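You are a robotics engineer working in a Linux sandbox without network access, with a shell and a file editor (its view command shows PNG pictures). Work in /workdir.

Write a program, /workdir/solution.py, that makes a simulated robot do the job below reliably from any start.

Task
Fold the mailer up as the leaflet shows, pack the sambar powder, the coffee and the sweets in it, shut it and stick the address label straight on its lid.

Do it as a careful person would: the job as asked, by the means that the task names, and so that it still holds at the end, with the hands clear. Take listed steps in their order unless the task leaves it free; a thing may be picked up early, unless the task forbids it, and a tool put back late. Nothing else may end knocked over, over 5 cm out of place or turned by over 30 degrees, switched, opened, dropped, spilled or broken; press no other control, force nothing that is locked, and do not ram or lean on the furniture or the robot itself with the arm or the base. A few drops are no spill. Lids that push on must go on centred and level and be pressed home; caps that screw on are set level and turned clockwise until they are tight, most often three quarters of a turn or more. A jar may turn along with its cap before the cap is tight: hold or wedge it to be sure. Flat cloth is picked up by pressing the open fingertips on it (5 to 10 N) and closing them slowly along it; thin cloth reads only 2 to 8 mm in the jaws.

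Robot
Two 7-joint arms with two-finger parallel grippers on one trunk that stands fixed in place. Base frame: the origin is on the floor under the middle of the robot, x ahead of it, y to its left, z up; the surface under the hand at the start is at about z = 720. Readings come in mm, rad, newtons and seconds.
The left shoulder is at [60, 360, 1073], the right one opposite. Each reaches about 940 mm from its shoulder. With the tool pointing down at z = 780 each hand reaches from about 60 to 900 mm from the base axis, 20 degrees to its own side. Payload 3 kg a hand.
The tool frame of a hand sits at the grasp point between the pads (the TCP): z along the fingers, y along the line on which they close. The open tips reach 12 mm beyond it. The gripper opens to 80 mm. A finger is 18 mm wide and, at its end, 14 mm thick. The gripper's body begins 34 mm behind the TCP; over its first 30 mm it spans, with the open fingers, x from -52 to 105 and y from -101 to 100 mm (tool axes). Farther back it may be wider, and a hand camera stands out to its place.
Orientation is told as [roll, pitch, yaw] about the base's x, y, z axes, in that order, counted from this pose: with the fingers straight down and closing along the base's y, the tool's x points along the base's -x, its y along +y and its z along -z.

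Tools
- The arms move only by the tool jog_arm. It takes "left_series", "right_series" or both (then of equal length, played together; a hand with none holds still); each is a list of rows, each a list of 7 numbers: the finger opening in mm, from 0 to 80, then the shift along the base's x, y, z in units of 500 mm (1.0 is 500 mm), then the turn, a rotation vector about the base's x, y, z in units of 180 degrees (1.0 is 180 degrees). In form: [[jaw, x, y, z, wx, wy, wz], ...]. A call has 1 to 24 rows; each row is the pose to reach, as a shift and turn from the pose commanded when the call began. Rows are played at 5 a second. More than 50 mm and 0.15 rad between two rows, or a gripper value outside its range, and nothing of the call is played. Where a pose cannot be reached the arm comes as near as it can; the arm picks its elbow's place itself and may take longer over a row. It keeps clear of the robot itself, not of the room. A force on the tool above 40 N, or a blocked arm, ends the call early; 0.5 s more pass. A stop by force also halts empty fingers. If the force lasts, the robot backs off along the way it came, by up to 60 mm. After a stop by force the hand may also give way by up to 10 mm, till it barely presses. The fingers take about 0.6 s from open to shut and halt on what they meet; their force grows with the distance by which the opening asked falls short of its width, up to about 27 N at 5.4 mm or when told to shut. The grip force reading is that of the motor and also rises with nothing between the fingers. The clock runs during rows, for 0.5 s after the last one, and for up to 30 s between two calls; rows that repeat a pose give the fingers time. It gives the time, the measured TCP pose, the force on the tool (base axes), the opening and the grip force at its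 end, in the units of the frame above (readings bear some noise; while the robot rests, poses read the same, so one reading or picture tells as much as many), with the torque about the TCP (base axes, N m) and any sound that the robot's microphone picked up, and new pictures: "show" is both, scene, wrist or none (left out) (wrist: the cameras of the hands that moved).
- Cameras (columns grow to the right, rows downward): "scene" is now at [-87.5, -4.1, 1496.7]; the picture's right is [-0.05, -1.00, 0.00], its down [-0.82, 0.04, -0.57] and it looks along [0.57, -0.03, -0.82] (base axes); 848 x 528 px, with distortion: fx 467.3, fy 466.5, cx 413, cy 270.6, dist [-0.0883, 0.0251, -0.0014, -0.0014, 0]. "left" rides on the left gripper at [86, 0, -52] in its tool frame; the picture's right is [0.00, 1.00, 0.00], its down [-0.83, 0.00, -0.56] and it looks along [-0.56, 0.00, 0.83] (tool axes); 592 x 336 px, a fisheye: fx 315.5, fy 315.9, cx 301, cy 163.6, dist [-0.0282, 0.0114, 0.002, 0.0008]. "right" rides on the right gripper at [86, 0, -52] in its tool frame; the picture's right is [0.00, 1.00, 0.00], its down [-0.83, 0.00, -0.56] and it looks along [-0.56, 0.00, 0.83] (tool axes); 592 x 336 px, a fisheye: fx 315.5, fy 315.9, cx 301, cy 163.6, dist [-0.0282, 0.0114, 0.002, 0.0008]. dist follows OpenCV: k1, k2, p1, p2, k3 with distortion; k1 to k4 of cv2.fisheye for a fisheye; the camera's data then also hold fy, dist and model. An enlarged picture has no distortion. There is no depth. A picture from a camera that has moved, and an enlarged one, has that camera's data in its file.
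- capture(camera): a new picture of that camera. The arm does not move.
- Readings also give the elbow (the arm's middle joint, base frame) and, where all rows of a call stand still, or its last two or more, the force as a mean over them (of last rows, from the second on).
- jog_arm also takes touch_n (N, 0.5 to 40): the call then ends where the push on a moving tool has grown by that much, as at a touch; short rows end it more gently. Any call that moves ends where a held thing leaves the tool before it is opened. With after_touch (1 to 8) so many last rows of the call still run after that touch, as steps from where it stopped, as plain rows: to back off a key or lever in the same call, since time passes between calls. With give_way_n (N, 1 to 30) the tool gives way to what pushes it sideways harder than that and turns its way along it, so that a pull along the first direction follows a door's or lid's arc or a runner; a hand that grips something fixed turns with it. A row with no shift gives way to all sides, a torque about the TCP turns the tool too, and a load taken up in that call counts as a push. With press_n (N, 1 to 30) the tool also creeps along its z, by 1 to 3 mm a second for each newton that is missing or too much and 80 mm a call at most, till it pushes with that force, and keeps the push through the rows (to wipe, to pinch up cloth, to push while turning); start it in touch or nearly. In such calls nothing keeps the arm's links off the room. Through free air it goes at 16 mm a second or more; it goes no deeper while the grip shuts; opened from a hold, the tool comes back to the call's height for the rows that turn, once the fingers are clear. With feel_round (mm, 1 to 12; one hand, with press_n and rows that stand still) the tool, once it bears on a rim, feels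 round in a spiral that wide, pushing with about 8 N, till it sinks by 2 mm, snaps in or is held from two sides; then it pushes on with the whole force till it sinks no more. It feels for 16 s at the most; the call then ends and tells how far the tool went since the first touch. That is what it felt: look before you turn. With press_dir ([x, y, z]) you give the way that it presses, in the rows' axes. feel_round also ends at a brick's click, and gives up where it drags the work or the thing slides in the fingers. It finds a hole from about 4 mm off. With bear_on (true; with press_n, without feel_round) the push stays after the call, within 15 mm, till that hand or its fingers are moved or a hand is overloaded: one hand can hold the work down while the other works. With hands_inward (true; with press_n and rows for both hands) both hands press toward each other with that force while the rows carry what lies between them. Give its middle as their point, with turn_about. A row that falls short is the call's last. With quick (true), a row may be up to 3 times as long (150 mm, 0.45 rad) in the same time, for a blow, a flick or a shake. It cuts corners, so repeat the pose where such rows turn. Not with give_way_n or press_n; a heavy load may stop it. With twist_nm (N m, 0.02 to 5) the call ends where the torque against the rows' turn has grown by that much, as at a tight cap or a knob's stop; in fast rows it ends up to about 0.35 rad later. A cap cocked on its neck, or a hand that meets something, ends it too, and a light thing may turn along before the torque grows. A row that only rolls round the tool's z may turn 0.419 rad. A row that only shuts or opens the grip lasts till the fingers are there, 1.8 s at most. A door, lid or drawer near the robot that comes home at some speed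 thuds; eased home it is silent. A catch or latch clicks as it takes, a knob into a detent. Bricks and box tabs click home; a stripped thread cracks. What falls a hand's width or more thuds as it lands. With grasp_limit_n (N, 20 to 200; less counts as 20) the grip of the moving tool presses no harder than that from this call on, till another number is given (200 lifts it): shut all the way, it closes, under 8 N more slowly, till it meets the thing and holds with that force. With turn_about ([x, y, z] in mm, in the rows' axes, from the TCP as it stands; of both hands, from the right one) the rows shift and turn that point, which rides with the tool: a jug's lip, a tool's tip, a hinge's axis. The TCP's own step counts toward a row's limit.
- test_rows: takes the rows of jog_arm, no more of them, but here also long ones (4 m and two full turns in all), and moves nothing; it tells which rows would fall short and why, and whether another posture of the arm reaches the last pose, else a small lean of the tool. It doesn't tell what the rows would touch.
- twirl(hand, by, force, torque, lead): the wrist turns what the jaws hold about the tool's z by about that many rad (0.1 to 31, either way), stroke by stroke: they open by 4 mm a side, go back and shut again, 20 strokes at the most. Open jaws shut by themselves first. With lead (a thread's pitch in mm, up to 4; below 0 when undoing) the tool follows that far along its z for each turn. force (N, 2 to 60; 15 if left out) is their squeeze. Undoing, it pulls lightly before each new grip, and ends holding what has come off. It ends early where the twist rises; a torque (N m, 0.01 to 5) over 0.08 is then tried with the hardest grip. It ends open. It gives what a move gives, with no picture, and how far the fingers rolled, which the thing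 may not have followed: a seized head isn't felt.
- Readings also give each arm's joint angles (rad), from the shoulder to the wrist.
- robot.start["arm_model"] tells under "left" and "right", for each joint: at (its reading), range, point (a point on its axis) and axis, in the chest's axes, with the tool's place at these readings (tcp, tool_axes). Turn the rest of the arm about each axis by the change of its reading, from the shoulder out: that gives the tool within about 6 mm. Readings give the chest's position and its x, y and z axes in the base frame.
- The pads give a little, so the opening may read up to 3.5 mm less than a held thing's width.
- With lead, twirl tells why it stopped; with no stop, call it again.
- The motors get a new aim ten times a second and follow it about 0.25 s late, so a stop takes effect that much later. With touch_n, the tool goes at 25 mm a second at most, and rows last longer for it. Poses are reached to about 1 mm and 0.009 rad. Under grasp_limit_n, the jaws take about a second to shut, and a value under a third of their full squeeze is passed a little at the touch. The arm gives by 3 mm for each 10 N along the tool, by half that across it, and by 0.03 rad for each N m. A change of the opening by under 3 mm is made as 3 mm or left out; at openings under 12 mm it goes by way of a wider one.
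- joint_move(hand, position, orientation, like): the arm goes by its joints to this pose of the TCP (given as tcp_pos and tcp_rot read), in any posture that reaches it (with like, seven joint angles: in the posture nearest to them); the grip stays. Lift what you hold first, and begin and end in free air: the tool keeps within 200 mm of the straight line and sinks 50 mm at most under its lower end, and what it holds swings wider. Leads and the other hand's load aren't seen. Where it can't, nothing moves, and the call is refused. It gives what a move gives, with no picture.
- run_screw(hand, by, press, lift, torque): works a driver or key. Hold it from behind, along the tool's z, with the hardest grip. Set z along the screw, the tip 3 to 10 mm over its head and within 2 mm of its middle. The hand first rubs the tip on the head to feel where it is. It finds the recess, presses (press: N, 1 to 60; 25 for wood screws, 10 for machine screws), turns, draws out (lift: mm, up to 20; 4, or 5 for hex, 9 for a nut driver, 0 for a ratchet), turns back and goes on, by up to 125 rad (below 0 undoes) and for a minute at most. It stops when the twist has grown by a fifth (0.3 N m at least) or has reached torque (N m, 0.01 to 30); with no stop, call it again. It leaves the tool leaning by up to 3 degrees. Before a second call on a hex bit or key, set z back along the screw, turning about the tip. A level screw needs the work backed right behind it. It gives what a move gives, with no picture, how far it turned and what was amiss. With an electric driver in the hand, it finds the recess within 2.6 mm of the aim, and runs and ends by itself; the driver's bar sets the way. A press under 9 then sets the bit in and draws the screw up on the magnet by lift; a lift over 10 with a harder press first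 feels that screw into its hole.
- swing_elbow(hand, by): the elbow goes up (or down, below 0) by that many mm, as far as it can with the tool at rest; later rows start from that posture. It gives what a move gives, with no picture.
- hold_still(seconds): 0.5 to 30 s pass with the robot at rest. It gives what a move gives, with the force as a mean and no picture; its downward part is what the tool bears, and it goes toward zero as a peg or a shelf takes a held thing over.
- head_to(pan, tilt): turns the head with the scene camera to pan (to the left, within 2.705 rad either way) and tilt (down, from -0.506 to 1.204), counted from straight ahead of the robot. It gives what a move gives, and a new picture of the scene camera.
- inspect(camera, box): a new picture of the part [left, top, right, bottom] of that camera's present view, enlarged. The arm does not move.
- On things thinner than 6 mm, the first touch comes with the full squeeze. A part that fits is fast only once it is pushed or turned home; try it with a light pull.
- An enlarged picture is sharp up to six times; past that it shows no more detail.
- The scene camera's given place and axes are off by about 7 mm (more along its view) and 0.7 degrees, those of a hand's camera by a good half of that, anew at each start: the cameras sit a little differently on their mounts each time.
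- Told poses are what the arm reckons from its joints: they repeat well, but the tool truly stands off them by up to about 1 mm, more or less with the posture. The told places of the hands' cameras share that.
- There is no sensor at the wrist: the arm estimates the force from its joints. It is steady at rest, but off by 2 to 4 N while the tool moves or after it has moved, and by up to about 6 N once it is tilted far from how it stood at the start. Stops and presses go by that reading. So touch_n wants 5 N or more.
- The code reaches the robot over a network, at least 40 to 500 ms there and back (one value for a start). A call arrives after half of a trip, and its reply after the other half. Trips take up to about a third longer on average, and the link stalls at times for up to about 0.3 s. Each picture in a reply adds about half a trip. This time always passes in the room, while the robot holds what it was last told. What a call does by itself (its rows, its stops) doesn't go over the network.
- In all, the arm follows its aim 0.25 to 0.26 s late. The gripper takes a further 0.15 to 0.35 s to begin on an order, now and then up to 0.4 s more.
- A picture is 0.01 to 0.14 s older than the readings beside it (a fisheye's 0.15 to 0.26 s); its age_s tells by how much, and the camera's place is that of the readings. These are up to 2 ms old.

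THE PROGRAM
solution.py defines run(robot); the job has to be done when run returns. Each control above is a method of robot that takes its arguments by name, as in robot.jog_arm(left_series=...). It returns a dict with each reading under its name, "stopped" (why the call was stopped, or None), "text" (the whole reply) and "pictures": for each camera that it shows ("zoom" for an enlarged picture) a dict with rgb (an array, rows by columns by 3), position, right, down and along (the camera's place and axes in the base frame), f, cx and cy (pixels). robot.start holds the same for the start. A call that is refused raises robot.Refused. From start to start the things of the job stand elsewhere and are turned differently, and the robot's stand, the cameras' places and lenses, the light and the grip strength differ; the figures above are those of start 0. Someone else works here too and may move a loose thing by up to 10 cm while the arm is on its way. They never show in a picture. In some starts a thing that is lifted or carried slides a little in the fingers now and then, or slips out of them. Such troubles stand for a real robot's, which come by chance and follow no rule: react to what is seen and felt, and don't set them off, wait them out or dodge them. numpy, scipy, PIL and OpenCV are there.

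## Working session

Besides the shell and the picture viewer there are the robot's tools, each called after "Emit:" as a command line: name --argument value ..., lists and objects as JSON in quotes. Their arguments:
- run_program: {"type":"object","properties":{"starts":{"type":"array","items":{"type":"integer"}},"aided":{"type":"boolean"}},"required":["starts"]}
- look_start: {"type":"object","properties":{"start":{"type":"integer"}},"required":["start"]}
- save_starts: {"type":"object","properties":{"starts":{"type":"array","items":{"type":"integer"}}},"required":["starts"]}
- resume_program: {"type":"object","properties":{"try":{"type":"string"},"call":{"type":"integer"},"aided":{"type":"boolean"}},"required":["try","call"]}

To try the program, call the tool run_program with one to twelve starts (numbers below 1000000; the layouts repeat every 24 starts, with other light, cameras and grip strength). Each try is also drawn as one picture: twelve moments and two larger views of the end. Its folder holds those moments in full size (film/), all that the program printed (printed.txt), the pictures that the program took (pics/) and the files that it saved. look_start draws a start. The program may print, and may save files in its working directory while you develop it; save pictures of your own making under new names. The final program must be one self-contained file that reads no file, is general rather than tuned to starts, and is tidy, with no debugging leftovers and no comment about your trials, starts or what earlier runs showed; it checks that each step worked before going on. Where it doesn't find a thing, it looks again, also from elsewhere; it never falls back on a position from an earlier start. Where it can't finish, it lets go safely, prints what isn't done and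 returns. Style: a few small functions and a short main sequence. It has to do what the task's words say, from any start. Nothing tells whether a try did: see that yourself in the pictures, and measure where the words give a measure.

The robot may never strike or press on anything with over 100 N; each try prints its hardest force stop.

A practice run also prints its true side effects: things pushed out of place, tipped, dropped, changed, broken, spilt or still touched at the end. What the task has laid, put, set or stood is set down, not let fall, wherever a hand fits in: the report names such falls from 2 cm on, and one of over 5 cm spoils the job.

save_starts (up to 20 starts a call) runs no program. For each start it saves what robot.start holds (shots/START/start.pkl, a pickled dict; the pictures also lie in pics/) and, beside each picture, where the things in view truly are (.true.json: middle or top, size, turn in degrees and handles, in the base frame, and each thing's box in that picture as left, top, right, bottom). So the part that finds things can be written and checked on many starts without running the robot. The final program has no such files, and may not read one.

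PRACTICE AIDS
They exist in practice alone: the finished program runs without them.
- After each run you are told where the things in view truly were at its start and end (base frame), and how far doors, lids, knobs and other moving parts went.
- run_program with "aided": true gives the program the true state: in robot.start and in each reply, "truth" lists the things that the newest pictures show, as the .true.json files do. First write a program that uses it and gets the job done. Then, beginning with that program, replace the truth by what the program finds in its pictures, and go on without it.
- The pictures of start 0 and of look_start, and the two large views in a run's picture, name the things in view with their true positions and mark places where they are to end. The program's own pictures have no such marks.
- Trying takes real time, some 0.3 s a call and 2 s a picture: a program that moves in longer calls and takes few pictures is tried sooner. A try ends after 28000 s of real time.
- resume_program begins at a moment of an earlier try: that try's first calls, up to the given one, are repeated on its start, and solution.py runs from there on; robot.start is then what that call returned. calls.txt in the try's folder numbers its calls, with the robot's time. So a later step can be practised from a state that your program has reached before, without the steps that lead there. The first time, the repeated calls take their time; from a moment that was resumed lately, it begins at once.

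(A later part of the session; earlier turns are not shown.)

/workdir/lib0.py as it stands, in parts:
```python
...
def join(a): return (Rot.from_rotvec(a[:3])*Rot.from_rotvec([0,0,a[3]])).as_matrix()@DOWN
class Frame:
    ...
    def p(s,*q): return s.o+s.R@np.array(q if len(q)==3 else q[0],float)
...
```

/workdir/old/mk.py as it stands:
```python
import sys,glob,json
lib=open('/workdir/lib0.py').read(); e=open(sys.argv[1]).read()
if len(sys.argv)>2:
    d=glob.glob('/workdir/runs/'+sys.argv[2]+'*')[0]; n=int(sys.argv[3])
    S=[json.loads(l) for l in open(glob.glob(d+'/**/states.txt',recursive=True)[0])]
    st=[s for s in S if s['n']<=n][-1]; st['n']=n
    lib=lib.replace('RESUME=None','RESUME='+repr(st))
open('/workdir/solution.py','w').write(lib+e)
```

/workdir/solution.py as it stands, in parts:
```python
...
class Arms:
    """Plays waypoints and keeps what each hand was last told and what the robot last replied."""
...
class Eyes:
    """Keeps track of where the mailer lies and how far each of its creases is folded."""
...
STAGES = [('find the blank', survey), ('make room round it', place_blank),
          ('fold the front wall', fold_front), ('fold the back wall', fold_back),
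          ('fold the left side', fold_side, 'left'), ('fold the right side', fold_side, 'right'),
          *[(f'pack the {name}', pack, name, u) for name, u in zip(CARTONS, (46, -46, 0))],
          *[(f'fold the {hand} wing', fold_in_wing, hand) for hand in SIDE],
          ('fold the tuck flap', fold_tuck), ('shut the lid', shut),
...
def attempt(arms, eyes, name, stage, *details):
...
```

```bash
cd /workdir && cat p5_label.py p6_plan.py p7_main.py
```

```text
# ---------------------------------------------------------------- the label

def label_grip(F, u, v, z, jaw=0, step=SLOW, slope=45):
    """The right hand from the side, its jaws sloping up toward the front; the point is the lower pad's top corner."""
    return F.way((u, v, z), rot(X, 90 - slope) @ attitude(-90, 70), jaw, step, (9, -jaw / 2, TIP))


def within_reach(A):
    """The label's frame, turned about the place of the grip as far as the arm needs it to be."""
    return A.moved(11, -30, max(0, -100 - A.pose[2])).moved(-11, 30)


def beside_label(A):
    return [label_grip(within_reach(A), *point, 60, FAST) for point in ((60, 110, 220), (70, 10, 130))]


def peel_label(arms, A):
    """Lifts the label's free end with one finger, shuts the other on it and peels it off the feeder."""
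    arms.move('right', [label_grip(A, 55, -32, 110, 60, 25), label_grip(A, 52, -32, 66, 60, 25), label_grip(A, 11, -32, 66, 60, 8),
                        label_grip(A, 11, -30, 90, 60, 3)])
    arms.move('right', [label_grip(A, 11, -30, 90, jaw) for jaw in (52, 44, 36, 28, 20, 13, 6, 0, 0, 0)])
    arms.move('right', [label_grip(A, 11, -27, 112, step=3), label_grip(A, 11, -14, 134, step=3), label_grip(A, 11, 25, 180, step=8)])


def hang_label(arms, eyes):
    """Lets the label hang before the head's camera. Gives the shift and turn from it to where it should be in the jaws."""
    A = eyes.M.moved(20, 30)
    arms.move('right', [label_grip(A, 11, -30, 200, 0, 25, slope) for slope in (60, 90)])
    view = eyes.zoom(A.world((0, -30, 160)), 50).turned(rot(A.axes[:, 0], 90), A.world((11, -30, 200)))
    found, score = find_patch(view, IN_JAWS, A, 200, 20, 40)
    if score < 0.5:
        raise Trouble('the label is not in the jaws')
    return *found.local(A.origin)[:2], A.pose[2] - found.pose[2]


def dab(A, u, v):
    """Waypoints that press the label down with the left fingertips."""
    R = attitude(-90, -20)
    return [A.way((u, v, z), R, 0, step, foremost(R, -Z)) for z, step in ((78, BRISK), (67, CREEP), (67, CREEP), (67, CREEP), (78, SLOW))]


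def lay_label(arms, goal, A):
    """Sets the label's far edge on the lid, holds it there with the left hand and lets the near end down."""
    arms.move('right', [label_grip(A, 11, -6, 190, step=25), label_grip(A, 11, -6, 140, step=10)])
    arms.move('right', [label_grip(A, 11, v, z, 0, 3, slope) for v, z, slope in ((-6, 130, 45), (-15, 118, 52), (-14, 110, 66), (-12, 106, 76))])
    arms.move('left', [goal.way((-60, 28, 130), attitude(-90, -20))] + dab(goal, -10, 28)[:-1])
    arms.move('right', [label_grip(A, 11, -12, 106, 13, SLOW, 76)] * 2 + [label_grip(A, 11, -62, 100, 60, 3, 76)])
    arms.move('right', [label_grip(A, 160, -65, 160, 50, 25, 76), hover(goal)])
    arms.move('left', dab(goal, -10, 28)[-1:] + [way for v in (28, 9, -10, -29) for u in (0, -21, 21) for way in dab(goal, u, v)])
    arms.move('left', [arms.raised('left', 60, 20), hover(goal.of('left'))])


# ---------------------------------------------------------------- finding room on the table

MAP = Frame(550, 0, -90), 0, (750, 400), 5
AREAS = {                                                        # rectangles in the mailer's frame: u from, to, v from, to
    'base': [(-90, 90, -60, 60)], 'left': [(-240, -100, -60, 60)], 'right': [(100, 240, -60, 60)],
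    'flat': [(-140, 140, -100, 200), (-80, 80, 210, 290)],
    'at the back': [(100, 300, 210, 310), (0, 200, 330, 330)], 'at the left': [(-320, -200, -60, 60)],
    'at the right': [(160, 360, -120, 120), (160, 240, 140, 140)], 'all round': [(-200, 160, -100, 100)]}


def survey(arms, eyes):
    """Finds the blank, and learns from several views of it how the cameras sit and where the table is free."""
    everywhere = HOME, eyes.folds, (204, 402), range(-180, 180, 4)
    middle = HOME.moved(-0.6 * search_mailer(eyes.scene, *everywhere).pose[1], 0)
    arms.move_both({hand: [middle.of(hand).way((280, 0, 260), attitude(40), 80)] for hand in SIDE})
    arms.unwind('right', arms.at['right'], ELBOW_OUT)
    eyes.scene = eyes.view('scene')
    eyes.M = search_mailer(eyes.scene, *everywhere)
    views, middle = eyes.views(), Frame(*eyes.M.moved(0, 50).pose[:2], -90)
    for point, yaw in (((130, 40, 120), 115), ((190, -40, 170), 80), ((150, -10, 130), -10)):
        arms.move_both({hand: [middle.of(hand).way(point, attitude(yaw), 80)] for hand in SIDE})
        views += [eyes.view(hand) for hand in SIDE]
    eyes.M = fit_mailer(views, eyes.M, eyes.folds, reaches=(25, 14))[0]
    eyes.M = fit_mailer(views, eyes.M, eyes.folds, cameras=eyes.cameras.values())[0]
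    if min(clearness([view], eyes.M, eyes.folds).mean() for view in views) < 0.45:
        raise Trouble('the views of the blank do not agree')
    eyes.room = room_on_table(views + [eyes.scene], eyes.M)


def room_on_table(views, M):
    """A map of how far each spot is from anything but bare table and the blank."""
    spots = level_grid(*MAP)
    free = np.isfinite(cast(M, panel_poses({}), views[0].eye, spots)[0])
    for view in views:
        wood = np.float32((np.abs(view.colours) < (0.35, 0.7, 0.22)).all(2))
        steep = np.linalg.norm(spots - view.eye, axis=2) < 2 * (view.eye[2] - TABLE)
        free |= (view.from_above(wood, *MAP) > 0.9) & steep
    free = ndimage.median_filter(free, 5)
    return np.float32(ndimage.distance_transform_edt(free) - ndimage.distance_transform_edt(~free)) * MAP[3]


def crowding(room, poses, areas, margin):
    """For each pose of the mailer, by how much things reach into the margin round some rectangles of its frame."""
    spots = np.concatenate([(np.arange(u0, u1 + 1, 20)[:, None] + 1j * np.arange(v0, v1 + 1, 20)).ravel()
                            for name in areas for u0, u1, v0, v1 in AREAS[name]])
    spots = (poses[:, :2] @ [1, 1j])[:, None] + spots * np.exp(1j * np.radians(poses[:, 2:]))
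    cells = (MAP[0].local(np.dstack([spots.real, spots.imag, spots.real]))[..., :2] + MAP[2]) / MAP[3]
    return np.linalg.norm(np.clip(margin - sample(room, cells), 0, None) * (spots.real > 310), axis=1)


def best_place(eyes, mailer, hands):
    """The pose in easy reach that leaves room for the mailer and the hands, and that the mailer can be slid to."""
    now = eyes.M.pose
    poses = np.vstack([now, np.mgrid[440:531:10, -200:201:10, -108:-74:3].reshape(3, -1).T])
    x, y, yaw = poses.T
    cost = ((x - 488) / 12) ** 2 + ((y + 20) / 35) ** 2 + ((yaw + 92 + y / 20) / 2.5) ** 2 + 3 * (poses != now).any(1)
    cost += sum(crowding(eyes.room, now + part * (poses - now), mailer, 10) for part in (0.2, 0.4, 0.6, 0.8)) / 2
    return Frame(*poses[np.argmin(cost + crowding(eyes.room, poses, mailer + hands, 25))])


# ---------------------------------------------------------------- the stages; each can be begun anew

def begin(arms, eyes, *doubtful, left=ELBOW_UP, right=ELBOW_OUT):
    """Brings both hands beside the mailer, with the wrists out of each other's way, and looks at it."""
    for hand, posture in (('left', left), ('right', right)):
        arms.unwind(hand, hover(eyes.M.of(hand)), posture)
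    return eyes.look(*doubtful)


def hold(arms, eyes, hand, *where):
    hold_front(arms, eyes.M, hand, *where)
    eyes.folds['front'] = 90
    return eyes.confirm()


def place_blank(arms, eyes):
    M = eyes.look()
    goal = best_place(eyes, ['base', 'left', 'right', 'flat'], ['at the back'])
    if not goal.near(M, 1):
        drag(arms, M, goal)
        eyes.M = goal
    arms.move_both({hand: [hover(goal.of(hand))] for hand in SIDE})
    if not eyes.look().near(goal, 15):
        raise Trouble('the blank has not followed the hands')


def place_box(arms, eyes, holder, mailer, hands):
    goal = best_place(eyes, mailer, hands)
    if not goal.near(eyes.M, 1):
        carry(arms, holder, eyes.M, goal)
        eyes.M = goal
        eyes.confirm()


def fold_front(arms, eyes):
    M = begin(arms, eyes, 'front')
    arms.move('left', pressing(M.of('left'), -15, 30, rot(Z, -26.5) @ attitude(0, 0, 35), 60, 7))
    if eyes.folds['front'] < 20:
        pry_front(arms, eyes.expect('front', 0, 20))
        eyes.expect('front', 32, 13)
    crease_front(arms, eyes.M)
    arms.move('left', lift_off(arms, 'left') + [hover(M.of('left'))])
    eyes.expect('front', 80, 12)


def fold_back(arms, eyes):
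    M = begin(arms, eyes, 'back', left=ELBOW_ASIDE)
    flat = eyes.folds['back'] < 45
    if flat:
        M = hold(arms, eyes, 'left', 30, 5)
        lift_back(arms, M)
    arms.move('left', pressing(M.of('left'), 196, 0, attitude(90, 10), 70, 9))
    if flat:
        swing_back(arms, M)
        M = eyes.expect('back', 60, 15)
    crease_back(arms, M)
    arms.move_both({'left': lift_off(arms, 'left') + [hover(M.of('left'))], 'right': [hover(M)]})
    eyes.expect('back', 85, 10)


def fold_side(arms, eyes, hand):
    """Turns the two ears in and rolls the side wall over them, till its tabs click into the base."""
    parts = back_ear, front_ear, outer, top, _ = [f'{hand} {part}' for part in ('back ear', 'front ear', 'outer', 'top', 'inner')]
    begin(arms, eyes, *([outer, top] if eyes.folds[outer] > 25 else [outer, back_ear, front_ear]), left=ELBOW_ASIDE)
    hold(arms, eyes, OTHER[hand])
    place_box(arms, eyes, OTHER[hand], ['base'] + [side for side in SIDE if eyes.folds[side + ' inner'] < 80], ['at the ' + hand])
    arms.unwind(hand, hover(eyes.M.of(hand)), ELBOW_ASIDE if hand == 'left' else ELBOW_OUT)
    if eyes.folds[outer] < 25:
        for ear, push in ((back_ear, push_back_ear), (front_ear, push_front_ear)):
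            if eyes.folds[ear] < 76:
                push(arms, eyes.M, hand)
                eyes.expect(ear, 85, 20)
        raise_side(arms, eyes.M, hand)
        eyes.expect(outer, 48, 20)
    if eyes.folds['back'] < 85:
        square_back(arms, eyes.M, hand)
        eyes.expect('back', 86, 9)
    eyes.folds.update(dict.fromkeys(parts[2:], 55.0))
    roll_side(arms, eyes.M, hand)
    eyes.settle('front', 'back', *parts)
    eyes.look()
    if hand == 'right':
        place_box(arms, eyes, 'left', ['base'], ['all round'])
    let_go(arms, eyes.M, OTHER[hand])


def seek(arms, eyes, hand, patch, z, approach):
    """Finds a thing on the hand's side of the table, and again from close by."""
    for u, v in ((380, -50), (220, -80), (470, 40)):
        arms.move(hand, [HOME.of(hand).way((u, v, 260), attitude(0, 0, 20), 80)])
        found, score = find_patch(eyes.view(hand), patch, HOME.moved(SIDE[hand] * u, v + 70), z, 300)
        for _ in range(3):
            if score < 0.5:
                break
            aim = found
            arms.move(hand, approach(aim))
            found, score = find_patch(eyes.view(hand), patch, aim, z, 130)
            if score > 0.5 and found.near(aim, 20):
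                return found
    raise Trouble('it is nowhere to be seen')


def pack(arms, eyes, name, u):
    M = begin(arms, eyes, left=ELBOW_IN)
    arms.move('right', [hover(M, 330)])
    C = seek(arms, eyes, 'left', CARTONS[name], 27, lambda C: [over_carton(C, 105)])
    C, top = gauge_carton(arms, eyes, CARTONS[name], C)
    try:
        pick(arms, C, top)
        put(arms, M, u)
    except Trouble:
        put_back(arms, C, top)
        raise
    score = find_patch(eyes.view('left'), CARTONS[name], M.moved(u, 0), 21, 20, 20)[1]
    arms.move('left', [M.way((0.9 * u, -40, 150), UPRIGHT), hover(M.of('left'))])
    if score < 0.3:
        raise Trouble('the carton does not lie in its place')


def fold_in_wing(arms, eyes, hand):
    begin(arms, eyes, hand + ' wing')
    M = hold(arms, eyes, OTHER[hand], 22, 5)
    fold_wing(arms, M, hand)
    let_go(arms, M, OTHER[hand])
    eyes.expect(hand + ' wing', 95, 12)


def fold_tuck(arms, eyes):
    M = begin(arms, eyes, 'lid', 'tuck', right=ELBOW_UP)
    if eyes.folds['tuck'] < 38:
        crease_tuck(arms, M, (eyes.folds['tuck'], eyes.folds['lid']))
        arms.move('right', [hover(M, 260, z=210)])
        eyes.expect('tuck', 50, 14)


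def shut(arms, eyes):
    M = begin(arms, eyes, 'lid', 'tuck')
    shut_lid(arms, M)
    eyes.folds['tuck'] = 90
    eyes.expect('lid', 90, 5)


def take_label(arms, eyes):
    begin(arms, eyes, right=ELBOW_UP)
    peel_label(arms, within_reach(seek(arms, eyes, 'right', ON_FEEDER, 75, beside_label)))
    hang_label(arms, eyes)


def stick_label(arms, eyes):
    offset = hang_label(arms, eyes)
    goal = eyes.look().moved(20, 0)
    lay_label(arms, goal, goal.moved(0, -2).moved(*offset))
    M = eyes.expect('lid', 90, 5)
    found, score = find_patch(eyes.zoom(M.world((20, 0, 70)), 50), ON_CARD, M.moved(20, 0), 70, 20, 30)
    if score < 0.5 or not found.near(M.moved(20, 0), 12):
        raise Trouble('the label does not lie straight on the lid')


STAGES = [('find the blank', survey), ('make room round it', place_blank),
          ('fold the front wall', fold_front), ('fold the back wall', fold_back),
          ('fold the left side', fold_side, 'left'), ('fold the right side', fold_side, 'right'),
          *[(f'pack the {name}', pack, name, u) for name, u in zip(CARTONS, (46, -46, 0))],
          *[(f'fold the {hand} wing', fold_in_wing, hand) for hand in SIDE],
          ('fold the tuck flap', fold_tuck), ('shut the lid', shut),
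          ('peel the label off', take_label), ('stick the label on', stick_label)]


def retreat(arms, eyes):
    """Lets go of the card and draws each hand back along its fingers, up and to its own side."""
    for hand in sorted(SIDE, key=lambda each: 1 < arms.gap(each) < 5):
        with suppress(Trouble, arms.robot.Refused):
            if 1 < arms.gap(hand) < 30:
                arms.move(hand, arms.jaws(hand, 45, 45), grasp_limit_n=200)
            arms.move(hand, [arms.drawn_back(hand, 70, BRISK)])
            arms.move(hand, [arms.at_height(hand, 280), hover(eyes.M.of(hand), z=280)])


def attempt(arms, eyes, name, stage, *details):
    for _ in range(4):
        try:
            stage(arms, eyes, *details)
            return True
        except (Trouble, arms.robot.Refused) as trouble:
            print(f'Could not {name}: {trouble}')
            retreat(arms, eyes)
    return False
```

```bash
cd /workdir && cat dev.py m5.py mk.py lg ls_ ed.py; ls runs | tail -8
```

```text
# ================================================================ development harness
import json, time, sys
_print=print
RESUME=None
PREC=0
LOG=open('log.txt','w')
def log(*a): print(*a,file=LOG,flush=True)
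class Spy:
    def __init__(s,robot):
        s._r=robot; s.start=robot.start; s.Refused=robot.Refused; s.n=RESUME['n'] if RESUME else 0; s.truth={}; s.when={}; s.arms=None; s.fresh=[]; s.extra=lambda:None
        s.note(robot.start)
    def note(s,r):
        s.fresh=r.get('truth') or []
        for t in s.fresh: s.truth[t['name']]=t; s.when[t['name']]=s.n
    def save(s):
        if s.arms:
            st={h:[w.p.tolist(),w.R.tolist(),float(w.jaw)] for h,w in s.arms.at.items()}; st['n']=s.n
            st['q']={h:list(s.arms.reply[h+'_joint angles']) for h in SIDE}; st['elbow']={h:list(s.arms.reply[h+'_elbow']) for h in SIDE}
            st['extra']=s.extra()
            with open('states.txt','a') as f: print(json.dumps(st),file=f)
    def __getattr__(s,name):
        def call(**kw):
            s.save(); r=getattr(s._r,name)(**kw); s.n+=1; s.note(r)
            std=('stopped in','stops so far','t:','left_','right_','left joints','right joints','chest','head')
            extra=[l for l in r['text'].split('\n') if l.strip() and not l.startswith(std)]
            if r.get('stopped'): log(f'  [{s.n}] STOP',str(r['stopped'])[:110])
            if extra and name not in('capture','inspect','head_to'): log(f'  [{s.n}] ||',' / '.join(extra).replace('hand out of reach, approached as far as the arm can','SHORT')[:220])
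            if s.fresh and r.get('pictures'):
                with open('truth.txt','a') as f: print(json.dumps({'n':s.n,'truth':s.fresh}),file=f)
            return r
        return call
def short(n): return ''.join(w[0] for w in n.split()[1:]).upper() if len(n.split())>2 and 'tuck' not in n else n.split()[1]
def report(arms,M,tag,things):
    o=f"[{arms.robot.n}] {tag} t={arms.reply['t']:.0f}"; fm=lambda a,n=0:' '.join(f'{x:.{n}f}' for x in a)
    for h in('left','right'):
        q=arms.reply[h+'_joint angles']
        if abs(M.local(arms.at[h].p)[0])<215: o+=f" |{h[0]} F({fm(M.axes.T@arms.force(h))}) g{arms.gap(h):.1f}"+(f" q5={q[4]:.1f} q6={q[5]:.1f}" if abs(q[4])>1.6 or q[5]<0.1 else '')
    o+=' | '+' '.join(sorted(f"{short(t['name'])}={t['now']:.{PREC}f}" for t in things.values() if 'now' in t and abs(t['now'])>1.6 and pname(t['name']) in EYES.loose))
    for h in SIDE:
        A=[things[n]['now'] for k in ('outer','top','inner') for n in things if 'now' in things[n] and pname(n)==h+' '+k]
        if len(A)==3 and sum(A)>240 and h+' top' in EYES.loose:
            p=np.array([93,1.5])+sum(l*arc(a) for l,a in zip((69,7,71),np.cumsum(A))); o+=f' TAB({p[0]:.1f} {p[1]:.1f})'
    t=things.get('mailer')
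    if t: o+=f" M({fm(t['centre'])} {t['yaw']:.0f}"+(f" tilt {t['tilt']})" if t['tilt'] else ')')
    log(o)
def pname(n):
    n=n.replace('mailer ','')
    return {'front wall':'front','back wall':'back','tuck flap':'tuck'}.get(n,n.replace('lid wing','wing').replace('wall top','top').replace('side wall','outer').replace(' wall',''))
def ab(n): return ''.join(w[0] for w in n.split()).upper() if ' ' in n else n[0]
class DevEyes(Eyes):
    quality=0; shown={}
    def tell(s,tag):
        a=s.arms; T=s.robot.truth; new={n for n,k in s.robot.when.items() if k>s.robot.n-5}
        o=f"[{s.robot.n}] {tag} t={a.reply['t']:.0f} Q{s.quality:.2f} M({' '.join(f'{x:.0f}' for x in s.M.pose)})"
        if 'mailer' in new:
            t=T['mailer']; d=s.M.local(t['centre']); e=(t['yaw']-s.M.pose[2]+180)%360-180
            if max(abs(d[0]),abs(d[1]),1.3*abs(e))>1.6: o+=f" ERR({d[0]:.1f} {d[1]:.1f} {e:.1f})"
            if t['tilt']>1: o+=f" TILT{t['tilt']}"
        tf={pname(n):T[n]['now'] for n in new if 'now' in T[n]}
        for n,v in s.folds.items():
            bad=n in tf and abs(tf[n]-v)>(8 if n in s.loose else 12)
            if bad or abs(v-s.shown.get(n,0))>(2.5 if n in('front','back') else 9): o+=f" {ab(n)}={v:.0f}"+(f"/{tf[n]:.0f}" if bad else ''); s.shown[n]=v
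        for h in SIDE:
            q=a.reply[h+'_joint angles']
            if abs(q[4])>2.2 or q[1]<-0.4: o+=f" {h[0]}q2={q[1]:.1f},q5={q[4]:.1f}"
        log(o)
    def look(s,*a,**k):
        tag=('?' if sys._getframe(1).f_code.co_name=='confirm' else '')+','.join(map(ab,a))
        try: return Eyes.look(s,*a,**k)
        finally: s.quality=clearness(s.V,s.M,s.folds).mean(); s.tell(tag)
    def views(s):
        s.V=Eyes.views(s); return list(s.V)
    def peek(s,M,tag,u=0,v=0,half=100,cams=()):
        s.zoom(M.world((u,v,40)),half); T={t['name']:t for t in s.robot.fresh}
        for c in cams:
            s.robot.capture(camera=c); T.update({t['name']:t for t in s.robot.fresh})
        report(s.arms,M,tag,T); return T
    def state(s):
        if s.room is not None: np.save('room.npy',s.room)
        return {'M':s.M.pose.tolist(),'folds':{k:float(v) for k,v in s.folds.items()},'loose':sorted(s.loose),'cams':{k:(c.error.tolist(),None if c.wood is None else c.wood.tolist()) for k,c in s.cameras.items()}}
_find_patch=find_patch
def find_patch(view,patch,F,z,reach,swing=90):
    G,sc=_find_patch(view,patch,F,z,reach,swing)
    name=([n for n,p in CARTONS.items() if p is patch]+['address label'])[0]
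    t={x['name']:x for x in SPY.fresh}.get(name); o=f'   [{SPY.n}] {name[:6]} z{z} {sc:.2f}'
    if t: d=G.local(t['centre']); o+=f" err({d[0]:.1f} {d[1]:.1f} {(t['yaw']-G.pose[2]+45)%90-45:.1f}) top{t['foot_top_z'][1]-720:.0f}"
    log(o); return G,sc
def run(robot):
    global SPY,RESUME
    if RESUME: RESUME=min(RESUME,key=lambda r:sum(np.abs(np.subtract(r['q'][h],robot.start[h+'_joint angles'])).sum() for h in SIDE))
    SPY=spy=Spy(robot); arms=spy.arms=Arms(spy)
    if RESUME:
        for h in SIDE: arms.at[h]=Way(np.array(RESUME[h][0]),np.array(RESUME[h][1]),RESUME[h][2],FAST)
    eyes=globals()['EYES']=DevEyes(spy); eyes.arms=arms
    if RESUME:
        x=RESUME['extra']; eyes.M=Frame(*x['M']); eyes.folds=x['folds']; eyes.loose=set(x['loose']); eyes.shown=dict(x['folds'])
        for k,(e,w) in x['cams'].items(): eyes.cameras[k].error=np.array(e); eyes.cameras[k].wood=np.float32(w)
        import zlib,base64; eyes.room=np.frombuffer(zlib.decompress(base64.b64decode(RESUME['room'])),np.int8).reshape(161,301).astype(np.float32)
    spy.extra=eyes.state
    globals()['print']=lambda *a,**k: _print(*a,**k) if k else log(f'  [{spy.n}] >>',*a)
    try: main(arms,eyes)
    except Trouble as e: log('TROUBLE',str(e)[:100])
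    spy.save()
def trace(arms,eyes,M,every=3,u=0,v=0,half=80,cams=()):
    """makes every move stop and peek each few rows"""
    play=arms.play
    def slow(rows,options):
        for i in range(0,len(rows),every):
            k,why=play(rows[i:i+every],options)
            h=list(rows[0])[-1]; w=arms.at[h]
            eyes.peek(M,f"{h[0]}{M.local(w.p+TIP*w.R[:,2]).round().astype(int)}",u,v,half,cams)
            if why: return i+k,why
        return len(rows),''
    arms.play=slow
def untrace(arms): del arms.play
FIRST,LAST=0,99
def main(arms,eyes):
    if RESUME and RESUME['stage']>5: eyes.settle(*[n for n in PANELS if n not in carried_by('lid')+['base']])
    for k,stage in enumerate(STAGES):
        if (RESUME['stage'] if RESUME else FIRST)<=k<=LAST:
            log(f'## {k} {stage[0]} @{arms.robot.n}')
            if not attempt(arms,eyes,*stage): log('GAVE UP'); return
"""mk.py main.py [run call]... : several resume points may be given; the one that fits robot.start is used"""
import sys,glob,json,os
src=''.join(open(f).read() for f in sorted(glob.glob('/workdir/p[0-8]_*.py')))+open('/workdir/dev.py').read()+open(sys.argv[1]).read()
if os.environ.get('ST'): src=src.replace('FIRST,LAST=0,99','FIRST,LAST='+os.environ['ST'])
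if os.environ.get('TRIES'): src=src.replace('for _ in range(4):\n        try:','for _ in range(%s):\n        try:'%os.environ['TRIES'])
R=[]
for run,n in zip(sys.argv[2::2],sys.argv[3::2]):
    d=glob.glob('/workdir/runs/'+run.replace('/','_start')+('' if '/' in run else '*'))[0]; n=int(n)
    S=[json.loads(l) for l in open(d+'/states.txt')]
    st=[s for s in S if s['n']<=n][-1]; st['n']=n; st['run']=run
    st['stage']=max([0]+[int(l.split()[1]) for l in open(d+'/log.txt') if l.startswith('## ') and int(l.split('@')[1])<=n])
    import numpy as np,zlib,base64; st['room']=base64.b64encode(zlib.compress(np.load(d+'/room.npy').clip(-100,100).astype(np.int8).tobytes())).decode()
    R.append(st)
if R: src=src.replace('RESUME=None','RESUME='+repr(R))
open('/workdir/solution.py','w').write(src)
#!/bin/bash
n=${1:-$(ls /workdir/runs | tail -1 | cut -c1-3)}
for d in /workdir/runs/$n*; do echo "== $(basename $d)"; cat $d/log.txt; grep -A8 Traceback $d/printed.txt; done
#!/bin/bash
# short log: only troubles, stops, errors
./lg $1 | sed -E 's# [LR]W=-[0-9]+/0| [LR]I=1./1##g' | grep -E '^==|STOP|>>|GAVE|ERR|TILT|\|\||Trace|Error|File|Q0\.[0-6]|/[0-9]' | grep -v 'click' | cut -c1-${2:-170}
def sub(f,*pairs):
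    s=open('/workdir/'+f).read()
    for a,b in zip(pairs[::2],pairs[1::2]):
        assert a in s,(f,a); s=s.replace(a,b)
    open('/workdir/'+f,'w').write(s)
def redef(f,name,new):
    """replaces a top-level def"""
    import re
    s=open('/workdir/'+f).read(); m=re.search(r'^def %s\(.*?(?=\n\n\n|\n?\Z)'%name,s,re.S|re.M); assert m,name
    open('/workdir/'+f,'w').write(s[:m.start()]+new.strip('\n')+s[m.end():])
079_start29
080_start29
081_start29
082_start29
083_start24
083_start27
083_start29
083_start32
```

```bash
cd /workdir && cat > p9_run.py <<'E'


def run(robot):
    arms, eyes = Arms(robot), Eyes(robot)
    for done, stage in enumerate(STAGES):
        if not attempt(arms, eyes, *stage):
            print('Not done:', ', '.join(name for name, *_ in STAGES[done:]))
            return
    print('The mailer is folded, packed, shut and labelled.')
E
cat > mkfinal <<'E'
#!/bin/bash
cat /workdir/p[0-9]_*.py > /workdir/solution.py; wc -l /workdir/solution.py
E
chmod +x mkfinal
export OMP_NUM_THREADS=1; python3 mk.py m5.py && python3 fake.py 2>&1 | tail -3
```

```text
shut the lid True 648 411
peel the label off True 678 431
stick the label on True 755 457
```

Emit:
run_program --starts '[25,28,30,31]' --aided true

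```text
start 25: the program ran to its end; ended at 953 s after 530 calls; force stops 0; side effects: sweets was let fall 3 cm into its place; picture: runs/084_start25/film.png
truly, at the start (base frame, mm): mailer middle [436.0, -112.0, 721.0], turned -79.0 degrees; sambar powder middle [531.0, 346.0, 738.0], turned -160.0 degrees; mailer inside top [440.0, -112.0, 723.0], turned -79.0 degrees; coffee middle [566.0, 268.0, 738.0], turned -156.0 degrees; sweets middle [601.0, 191.0, 738.0], turned -152.0 degrees; address label middle [531.0, -443.0, 795.0], turned -75.0 degrees; mailer right back ear middle [544.0, -207.0, 721.0], turned to 0.0 degrees (shut 90.0, open 0.0); mailer right lid wing middle [629.0, -183.0, 721.0], turned to 0.0 degrees (shut 90.0, open 0.0); mailer right outer wall middle [462.0, -238.0, 721.0], turned to -0.0 degrees (shut 90.0, open 0.0); mailer right wall top middle [469.0, -275.0, 721.0], turned to 0.0 degrees (shut 90.0, open 0.0); mailer back wall middle [523.0, -95.0, 721.0], turned to -0.0 degrees (shut 90.0, open 0.0); mailer right inner wall middle [477.0, -311.0, 721.0], turned to 0.0 degrees (shut 90.0, open 0.0); mailer lid middle [608.0, -78.0, 721.0], turned to -0.0 degrees (shut 90.0, open 0.0); label feeder middle [571.0, -433.0, 757.0], turned -75.0 degrees; parcel goods board middle [566.0, 268.0, 724.0], turned -156.0 degrees; mailer right front ear middle [374.0, -241.0, 721.0], turned to -0.0 degrees (shut 90.0, open 0.0)
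truly, at the end (base frame, mm): mailer middle [500.0, -108.0, 721.0], turned -85.0 degrees; address label middle [499.0, -128.0, 790.0], turned -85.0 degrees; mailer left wall top middle [493.0, -18.0, 791.0], turned to 88.1 degrees (shut 90.0, open 0.0); label feeder middle [571.0, -433.0, 757.0], turned -75.0 degrees; mailer left outer wall middle [493.0, -15.0, 756.0], turned to 89.6 degrees (shut 90.0, open 0.0); mailer left front ear middle [463.0, -21.0, 755.0], turned to 89.5 degrees (shut 90.0, open 0.0); mailer left lid wing middle [495.0, -28.0, 763.0], turned to 93.3 degrees (shut 90.0, open 0.0); mailer left inner wall middle [493.0, -22.0, 757.0], turned to 91.3 degrees (shut 90.0, open 0.0); mailer right wall top middle [507.0, -198.0, 791.0], turned to 88.1 degrees (shut 90.0, open 0.0); mailer right outer wall middle [508.0, -202.0, 756.0], turned to 89.6 degrees (shut 90.0, open 0.0); mailer right front ear middle [477.0, -201.0, 755.0], turned to 89.5 degrees (shut 90.0, open 0.0); mailer right inner wall middle [507.0, -195.0, 757.0], turned to 91.3 degrees (shut 90.0, open 0.0); mailer right lid wing middle [508.0, -188.0, 763.0], turned to 94.8 degrees (shut 90.0, open 0.0); mailer lid middle [501.0, -108.0, 788.0], turned to 91.5 degrees (shut 90.0, open 0.0); mailer front wall middle [446.0, -113.0, 756.0], turned to 89.4 degrees (shut 90.0, open 0.0); mailer tuck flap middle [449.0, -113.0, 755.0], turned to 88.1 degrees (shut 90.0, open 0.0)
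truly, parts that move: mailer right back ear turns from 90 (shut) to 0 (open) degrees: 0 at the start, -22.3 to 157.7 on the way, 89.5 at the end; mailer right lid wing turns from 90 (shut) to 0 (open) degrees: 0 at the start, 0 to 160.8 on the way, 94.8 at the end; mailer right outer wall turns from 90 (shut) to 0 (open) degrees: -0 at the start, -0.3 to 90.4 on the way, 89.6 at the end; mailer right wall top turns from 90 (shut) to 0 (open) degrees: 0 at the start, 0 to 98.1 on the way, 88.1 at the end; mailer back wall turns from 90 (shut) to 0 (open) degrees: -0 at the start, -0 to 145.9 on the way, 91 at the end; mailer right inner wall turns from 90 (shut) to 0 (open) degrees: 0 at the start, 0 to 104.9 on the way, 91.3 at the end; mailer lid turns from 90 (shut) to 0 (open) degrees: -0 at the start, -1.6 to 91.5 on the way, 91.5 at the end; mailer right front ear turns from 90 (shut) to 0 (open) degrees: -0 at the start, -0.3 to 150.5 on the way, 89.5 at the end

start 28: the program ran to its end; ended at 1159 s after 570 calls; force stops 0; side effects: none; picture: runs/084_start28/film.png
truly, at the start (base frame, mm): mailer middle [425.0, -131.0, 721.0], turned -53.0 degrees; sambar powder middle [581.0, 218.0, 738.0], turned 33.0 degrees; mailer inside top [428.0, -129.0, 723.0], turned -53.0 degrees; coffee middle [529.0, 286.0, 738.0], turned 37.0 degrees; sweets middle [478.0, 353.0, 738.0], turned 41.0 degrees; address label middle [429.0, -438.0, 795.0], turned -84.0 degrees; parcel goods board middle [529.0, 286.0, 724.0], turned 37.0 degrees; mailer right back ear middle [563.0, -171.0, 721.0], turned to 0.0 degrees (shut 90.0, open 0.0); mailer right outer wall middle [501.0, -234.0, 721.0], turned to -0.0 degrees (shut 90.0, open 0.0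); mailer back wall middle [496.0, -79.0, 721.0], turned to -0.0 degrees (shut 90.0, open 0.0); mailer right wall top middle [524.0, -265.0, 721.0], turned to 0.0 degrees (shut 90.0, open 0.0); mailer right lid wing middle [630.0, -113.0, 721.0], turned to 0.0 degrees (shut 90.0, open 0.0); mailer right inner wall middle [546.0, -294.0, 721.0], turned to 0.0 degrees (shut 90.0, open 0.0); mailer right front ear middle [423.0, -275.0, 721.0], turned to -0.0 degrees (shut 90.0, open 0.0); mailer left lid wing middle [502.0, 59.0, 721.0], turned to 0.0 degrees (shut 90.0, open 0.0); mailer lid middle [566.0, -27.0, 721.0], turned to -0.0 degrees (shut 90.0, open 0.0)
truly, at the end (base frame, mm): mailer middle [501.0, -80.0, 721.0], turned -87.0 degrees; address label middle [499.0, -100.0, 790.0], turned -85.0 degrees; mailer left wall top middle [496.0, 10.0, 791.0], turned to 88.5 degrees (shut 90.0, open 0.0); label feeder middle [470.0, -434.0, 757.0], turned -84.0 degrees; mailer left outer wall middle [496.0, 14.0, 756.0], turned to 89.6 degrees (shut 90.0, open 0.0); mailer left front ear middle [466.0, 9.0, 755.0], turned to 89.5 degrees (shut 90.0, open 0.0); mailer left lid wing middle [498.0, 1.0, 763.0], turned to 93.8 degrees (shut 90.0, open 0.0); mailer left inner wall middle [496.0, 7.0, 757.0], turned to 90.9 degrees (shut 90.0, open 0.0); mailer right wall top middle [507.0, -170.0, 791.0], turned to 88.1 degrees (shut 90.0, open 0.0); mailer right outer wall middle [507.0, -173.0, 756.0], turned to 89.6 degrees (shut 90.0, open 0.0); mailer right front ear middle [476.0, -171.0, 755.0], turned to 89.5 degrees (shut 90.0, open 0.0); mailer right inner wall middle [506.0, -166.0, 757.0], turned to 91.3 degrees (shut 90.0, open 0.0); mailer right lid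 wing middle [508.0, -160.0, 763.0], turned to 93.8 degrees (shut 90.0, open 0.0); parcel goods board middle [530.0, 286.0, 724.0], turned 37.0 degrees; mailer lid middle [502.0, -80.0, 788.0], turned to 91.5 degrees (shut 90.0, open 0.0); mailer front wall middle [447.0, -83.0, 756.0], turned to 89.5 degrees (shut 90.0, open 0.0)
truly, parts that move: mailer right back ear turns from 90 (shut) to 0 (open) degrees: 0 at the start, -20.9 to 156.9 on the way, 89.5 at the end; mailer right outer wall turns from 90 (shut) to 0 (open) degrees: -0 at the start, -0 to 90.4 on the way, 89.6 at the end; mailer back wall turns from 90 (shut) to 0 (open) degrees: -0 at the start, -0 to 145.3 on the way, 90.9 at the end; mailer right wall top turns from 90 (shut) to 0 (open) degrees: 0 at the start, -0.1 to 98.3 on the way, 88.1 at the end; mailer right lid wing turns from 90 (shut) to 0 (open) degrees: 0 at the start, 0 to 161.3 on the way, 93.8 at the end; mailer right inner wall turns from 90 (shut) to 0 (open) degrees: 0 at the start, -0.1 to 104.4 on the way, 91.3 at the end; mailer right front ear turns from 90 (shut) to 0 (open) degrees: -0 at the start, -1 to 148.9 on the way, 89.5 at the end; mailer left lid wing turns from 90 (shut) to 0 (open) degrees: 0 at the start, 0 to 161.8 on the way, 93.8 at the end

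start 30: the program ran to its end; ended at 908 s after 524 calls; force stops 0; side effects: none; picture: runs/084_start30/film.png
truly, at the start (base frame, mm): mailer middle [501.0, 95.0, 721.0], turned -117.0 degrees; sambar powder middle [498.0, 449.0, 738.0], turned -65.0 degrees; mailer inside top [504.0, 93.0, 723.0], turned -117.0 degrees; coffee middle [573.0, 491.0, 738.0], turned -61.0 degrees; sweets middle [647.0, 532.0, 738.0], turned -57.0 degrees; address label middle [356.0, -292.0, 795.0], turned -71.0 degrees; mailer back wall middle [580.0, 55.0, 721.0], turned to -0.0 degrees (shut 90.0, open 0.0); mailer right back ear middle [527.0, -46.0, 721.0], turned to 0.0 degrees (shut 90.0, open 0.0); mailer right lid wing middle [608.0, -80.0, 721.0], turned to 0.0 degrees (shut 90.0, open 0.0); mailer lid middle [657.0, 16.0, 721.0], turned to -0.0 degrees (shut 90.0, open 0.0); mailer right outer wall middle [443.0, -19.0, 721.0], turned to -0.0 degrees (shut 90.0, open 0.0); mailer right wall top middle [426.0, -53.0, 721.0], turned to 0.0 degrees (shut 90.0, open 0.0); mailer left back ear middle [630.0, 157.0, 721.0], turned to 0.0 degrees (shut 90.0, open 0.0); mailer tuck flap middle [732.0, -22.0, 721.0], turned to -0.0 degrees (shut 90.0, open 0.0); mailer right inner wall middle [409.0, -86.0, 721.0], turned to 0.0 degrees (shut 90.0, open 0.0); parcel goods board middle [573.0, 491.0, 724.0], turned -61.0 degrees
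truly, at the end (base frame, mm): mailer middle [502.0, -20.0, 721.0], turned -90.0 degrees; address label middle [497.0, -40.0, 790.0], turned -90.0 degrees; label feeder middle [394.0, -279.0, 757.0], turned -71.0 degrees; mailer left wall top middle [502.0, 70.0, 791.0], turned to 87.9 degrees (shut 90.0, open 0.0); mailer left outer wall middle [502.0, 74.0, 756.0], turned to 89.6 degrees (shut 90.0, open 0.0); mailer left front ear middle [472.0, 70.0, 755.0], turned to 89.5 degrees (shut 90.0, open 0.0); mailer left inner wall middle [502.0, 66.0, 757.0], turned to 91.5 degrees (shut 90.0, open 0.0); mailer left lid wing middle [504.0, 60.0, 763.0], turned to 94.3 degrees (shut 90.0, open 0.0); mailer right wall top middle [502.0, -110.0, 791.0], turned to 88.5 degrees (shut 90.0, open 0.0); mailer right outer wall middle [502.0, -114.0, 756.0], turned to 89.6 degrees (shut 90.0, open 0.0); mailer right front ear middle [471.0, -110.0, 755.0], turned to 89.5 degrees (shut 90.0, open 0.0); mailer right inner wall middle [502.0, -106.0, 757.0], turned to 90.9 degrees (shut 90.0, open 0.0); mailer right lid wing middle [504.0, -100.0, 763.0], turned to 93.5 degrees (shut 90.0, open 0.0); mailer lid middle [502.0, -20.0, 788.0], turned to 91.5 degrees (shut 90.0, open 0.0); mailer front wall middle [448.0, -20.0, 756.0], turned to 89.4 degrees (shut 90.0, open 0.0); mailer tuck flap middle [451.0, -20.0, 755.0], turned to 88.1 degrees (shut 90.0, open 0.0)
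truly, parts that move: mailer back wall turns from 90 (shut) to 0 (open) degrees: -0 at the start, -0.1 to 145.1 on the way, 91 at the end; mailer right back ear turns from 90 (shut) to 0 (open) degrees: 0 at the start, -20.2 to 157.9 on the way, 89.5 at the end; mailer right lid wing turns from 90 (shut) to 0 (open) degrees: 0 at the start, 0 to 161.8 on the way, 93.5 at the end; mailer lid turns from 90 (shut) to 0 (open) degrees: -0 at the start, -1.4 to 91.5 on the way, 91.5 at the end; mailer right outer wall turns from 90 (shut) to 0 (open) degrees: -0 at the start, -0.4 to 90.4 on the way, 89.6 at the end; mailer right wall top turns from 90 (shut) to 0 (open) degrees: 0 at the start, 0 to 99.2 on the way, 88.5 at the end; mailer left back ear turns from 90 (shut) to 0 (open) degrees: 0 at the start, -20.2 to 145.2 on the way, 89.5 at the end; mailer tuck flap turns from 90 (shut) to 0 (open) degrees: -0 at the start, -0 to 117.6 on the way, 88.1 at the end

start 31: the program ran to its end; ended at 963 s after 548 calls; force stops 0; side effects: none; picture: runs/084_start31/film.png
truly, at the start (base frame, mm): mailer middle [389.0, -28.0, 721.0], turned -115.0 degrees; sambar powder middle [473.0, 413.0, 738.0], turned 124.0 degrees; mailer inside top [393.0, -29.0, 723.0], turned -115.0 degrees; coffee middle [406.0, 361.0, 738.0], turned 128.0 degrees; sweets middle [339.0, 309.0, 738.0], turned 132.0 degrees; address label middle [337.0, -394.0, 795.0], turned -111.0 degrees; mailer lid middle [548.0, -102.0, 721.0], turned to -0.0 degrees (shut 90.0, open 0.0); mailer back wall middle [470.0, -65.0, 721.0], turned to -0.0 degrees (shut 90.0, open 0.0); mailer left lid wing middle [594.0, -4.0, 721.0], turned to 0.0 degrees (shut 90.0, open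 0.0); mailer left back ear middle [516.0, 39.0, 721.0], turned to 0.0 degrees (shut 90.0, open 0.0); parcel goods board middle [406.0, 361.0, 724.0], turned 128.0 degrees; mailer tuck flap middle [624.0, -137.0, 721.0], turned to -0.0 degrees (shut 90.0, open 0.0); mailer right lid wing middle [503.0, -199.0, 721.0], turned to 0.0 degrees (shut 90.0, open 0.0); mailer left outer wall middle [443.0, 88.0, 721.0], turned to -0.0 degrees (shut 90.0, open 0.0); mailer right back ear middle [420.0, -168.0, 721.0], turned to 0.0 degrees (shut 90.0, open 0.0); mailer left wall top middle [459.0, 123.0, 721.0], turned to 0.0 degrees (shut 90.0, open 0.0)
truly, at the end (base frame, mm): mailer middle [489.0, 39.0, 721.0], turned -83.0 degrees; address label middle [488.0, 17.0, 790.0], turned -83.0 degrees; mailer left wall top middle [477.0, 128.0, 791.0], turned to 88.6 degrees (shut 90.0, open 0.0); mailer left outer wall middle [477.0, 132.0, 756.0], turned to 89.6 degrees (shut 90.0, open 0.0); mailer left front ear middle [447.0, 124.0, 755.0], turned to 89.5 degrees (shut 90.0, open 0.0); mailer left lid wing middle [480.0, 119.0, 763.0], turned to 93.8 degrees (shut 90.0, open 0.0); mailer left inner wall middle [478.0, 125.0, 757.0], turned to 90.8 degrees (shut 90.0, open 0.0); mailer right wall top middle [500.0, -51.0, 791.0], turned to 89.6 degrees (shut 90.0, open 0.0); parcel goods board middle [406.0, 361.0, 724.0], turned 128.0 degrees; mailer right outer wall middle [500.0, -54.0, 756.0], turned to 89.6 degrees (shut 90.0, open 0.0); mailer right front ear middle [470.0, -54.0, 755.0], turned to 89.5 degrees (shut 90.0, open 0.0); mailer right inner wall middle [500.0, -47.0, 757.0], turned to 89.8 degrees (shut 90.0, open 0.0); mailer right lid wing middle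 [501.0, -40.0, 763.0], turned to 94.7 degrees (shut 90.0, open 0.0); mailer lid middle [489.0, 39.0, 788.0], turned to 91.5 degrees (shut 90.0, open 0.0); mailer front wall middle [435.0, 32.0, 756.0], turned to 89.5 degrees (shut 90.0, open 0.0); mailer tuck flap middle [438.0, 32.0, 755.0], turned to 88.1 degrees (shut 90.0, open 0.0)
truly, parts that move: mailer lid turns from 90 (shut) to 0 (open) degrees: -0 at the start, -1.7 to 91.5 on the way, 91.5 at the end; mailer back wall turns from 90 (shut) to 0 (open) degrees: -0 at the start, -0 to 145.7 on the way, 90.9 at the end; mailer left lid wing turns from 90 (shut) to 0 (open) degrees: 0 at the start, 0 to 160.1 on the way, 93.8 at the end; mailer left back ear turns from 90 (shut) to 0 (open) degrees: 0 at the start, -21.7 to 144.1 on the way, 89.5 at the end; mailer tuck flap turns from 90 (shut) to 0 (open) degrees: -0 at the start, -0 to 117.2 on the way, 88.1 at the end; mailer right lid wing turns from 90 (shut) to 0 (open) degrees: 0 at the start, 0 to 160.8 on the way, 94.7 at the end; mailer left outer wall turns from 90 (shut) to 0 (open) degrees: -0 at the start, -0 to 90.4 on the way, 89.6 at the end; mailer right back ear turns from 90 (shut) to 0 (open) degrees: 0 at the start, -21.7 to 156.8 on the way, 89.5 at the end
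```

```bash
cd /workdir; ./ls_ 084; ./lg 084_start25 | sed -n '/## 6/,/## 9/p' | cut -c1-150
```

```text
== 084_start25
[66] ?f t=81 Q0.69 M(472 -71 -86) f=28
[425] ? t=709 Q0.64 M(489 -109 -86)
[490]  t=845 Q0.90 M(500 -109 -85) LW=83/93
[529] ?l t=949 Q0.94 M(500 -109 -85) LW=74/93
== 084_start28
  [70] || right SHORT: row 11 (row 11: the arm would meet the robot's body; short by 38.0 mm and 0.105 rad)
  [70] >> Could not fold the front wall: out of reach, approached as far as the arm can: row 11 (row 11: the arm would meet the robot's body; short by 38.0 mm and 0.105 r
  [91] || right SHORT: row 11 (row 11: the arm would meet the robot's body; short by 37.0 mm and 0.105 rad)
  [91] >> Could not fold the front wall: out of reach, approached as far as the arm can: row 11 (row 11: the arm would meet the robot's body; short by 37.0 mm and 0.105 r
  [193] || left SHORT: row 8 (row 8: joint 6 at its end (1 is at the shoulder); short by 7.0 mm and 0.105 rad)
  [194] || left SHORT: row 2 (row 2: joint 6 at its end (1 is at the shoulder); short by 4.0 mm and 0.07 rad)
[262] ? t=539 Q0.81 M(459 -102 -81) LW=-11/1
[270] ? t=550 Q0.81 M(491 19 -93) LW=-7/1
[319] ? t=656 Q0.80 M(489 -80 -87) LW=-7/1
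[436] ? t=839 Q0.68 M(488 -81 -87)
[464] ? t=894 Q0.60 M(489 -80 -86)
[520] ?l t=1030 Q0.79 M(501 -79 -87) l=91 t=95 LW=85/94
[530]  t=1042 Q0.79 M(501 -79 -87) LW=77/94
[549]  t=1079 Q0.77 M(501 -79 -86) t=101/92
[569] ?l t=1154 Q0.87 M(501 -80 -87) LW=70/94
== 084_start30
[391] ? t=623 Q0.62 M(489 -20 -90)
[419] ? t=674 Q0.67 M(489 -19 -90)
== 084_start31
[180] ?LO t=308 Q0.69 M(490 -50 -90) LO=44
[219] ? t=381 Q0.81 M(491 -50 -90) LW=-10/1
  [360] STOP stopped in row 4 (left hand): the held thing left the tool; the commanded pose is now the measured one
  [361] >> Could not pack the sweets: the carton is not in the jaws
[442] ? t=717 Q0.56 M(489 42 -92)
## 6 pack the sambar powder @279
[290]  t=511 Q0.86 M(490 -109 -86) t=40
   [294] sambar z27 0.91 err(-0.0 0.9 -0.5) top27
   [297] sambar z27 0.79 err(-0.0 0.9 -0.5) top27
   [302] sambar z27 0.74 err(-0.0 -0.1 -1.0) top27
   [302] sambar z27 0.79 err(-0.0 0.9 -0.5) top27
   [302] sambar z18 0.73 err(0.1 -7.6 0.0) top27
   [302] sambar z18 0.88 err(-0.0 -5.6 -0.5) top27
   [312] sambar z21 0.77 err(0.2 -0.5 -0.0) top21
## 7 pack the coffee @313
[322]  t=556 Q0.85 M(490 -111 -86)
   [326] coffee z27 0.82 err(1.3 0.5 -0.5) top27
   [329] coffee z27 0.76 err(0.3 0.5 0.0) top27
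   [334] coffee z27 0.71 err(0.3 -0.5 -0.5) top27
   [334] coffee z27 0.76 err(0.3 0.5 0.0) top27
   [334] coffee z18 0.74 err(0.4 -7.5 0.5) top27
   [334] coffee z18 0.88 err(0.2 -6.0 -0.5) top27
   [344] coffee z21 0.64 err(-0.1 -1.2 -0.5) top21
## 8 pack the sweets @345
[354]  t=599 Q0.84 M(490 -110 -86) t=16
   [358] sweets z27 0.27 err(-28.5 2.5 28.0) top27
   [361] sweets z27 0.94 err(-0.4 0.1 0.0) top27
   [364] sweets z27 0.87 err(-0.4 -0.9 -0.5) top27
   [369] sweets z27 0.78 err(-0.4 0.6 0.0) top27
   [369] sweets z27 0.87 err(-0.4 -0.9 -0.5) top27
   [369] sweets z18 0.75 err(-0.4 -7.4 -0.5) top27
   [369] sweets z18 0.87 err(-0.4 -5.9 -0.5) top27
   [379] sweets z21 0.65 err(-0.4 -0.1 -0.6) top21
## 9 fold the right wing @380
```

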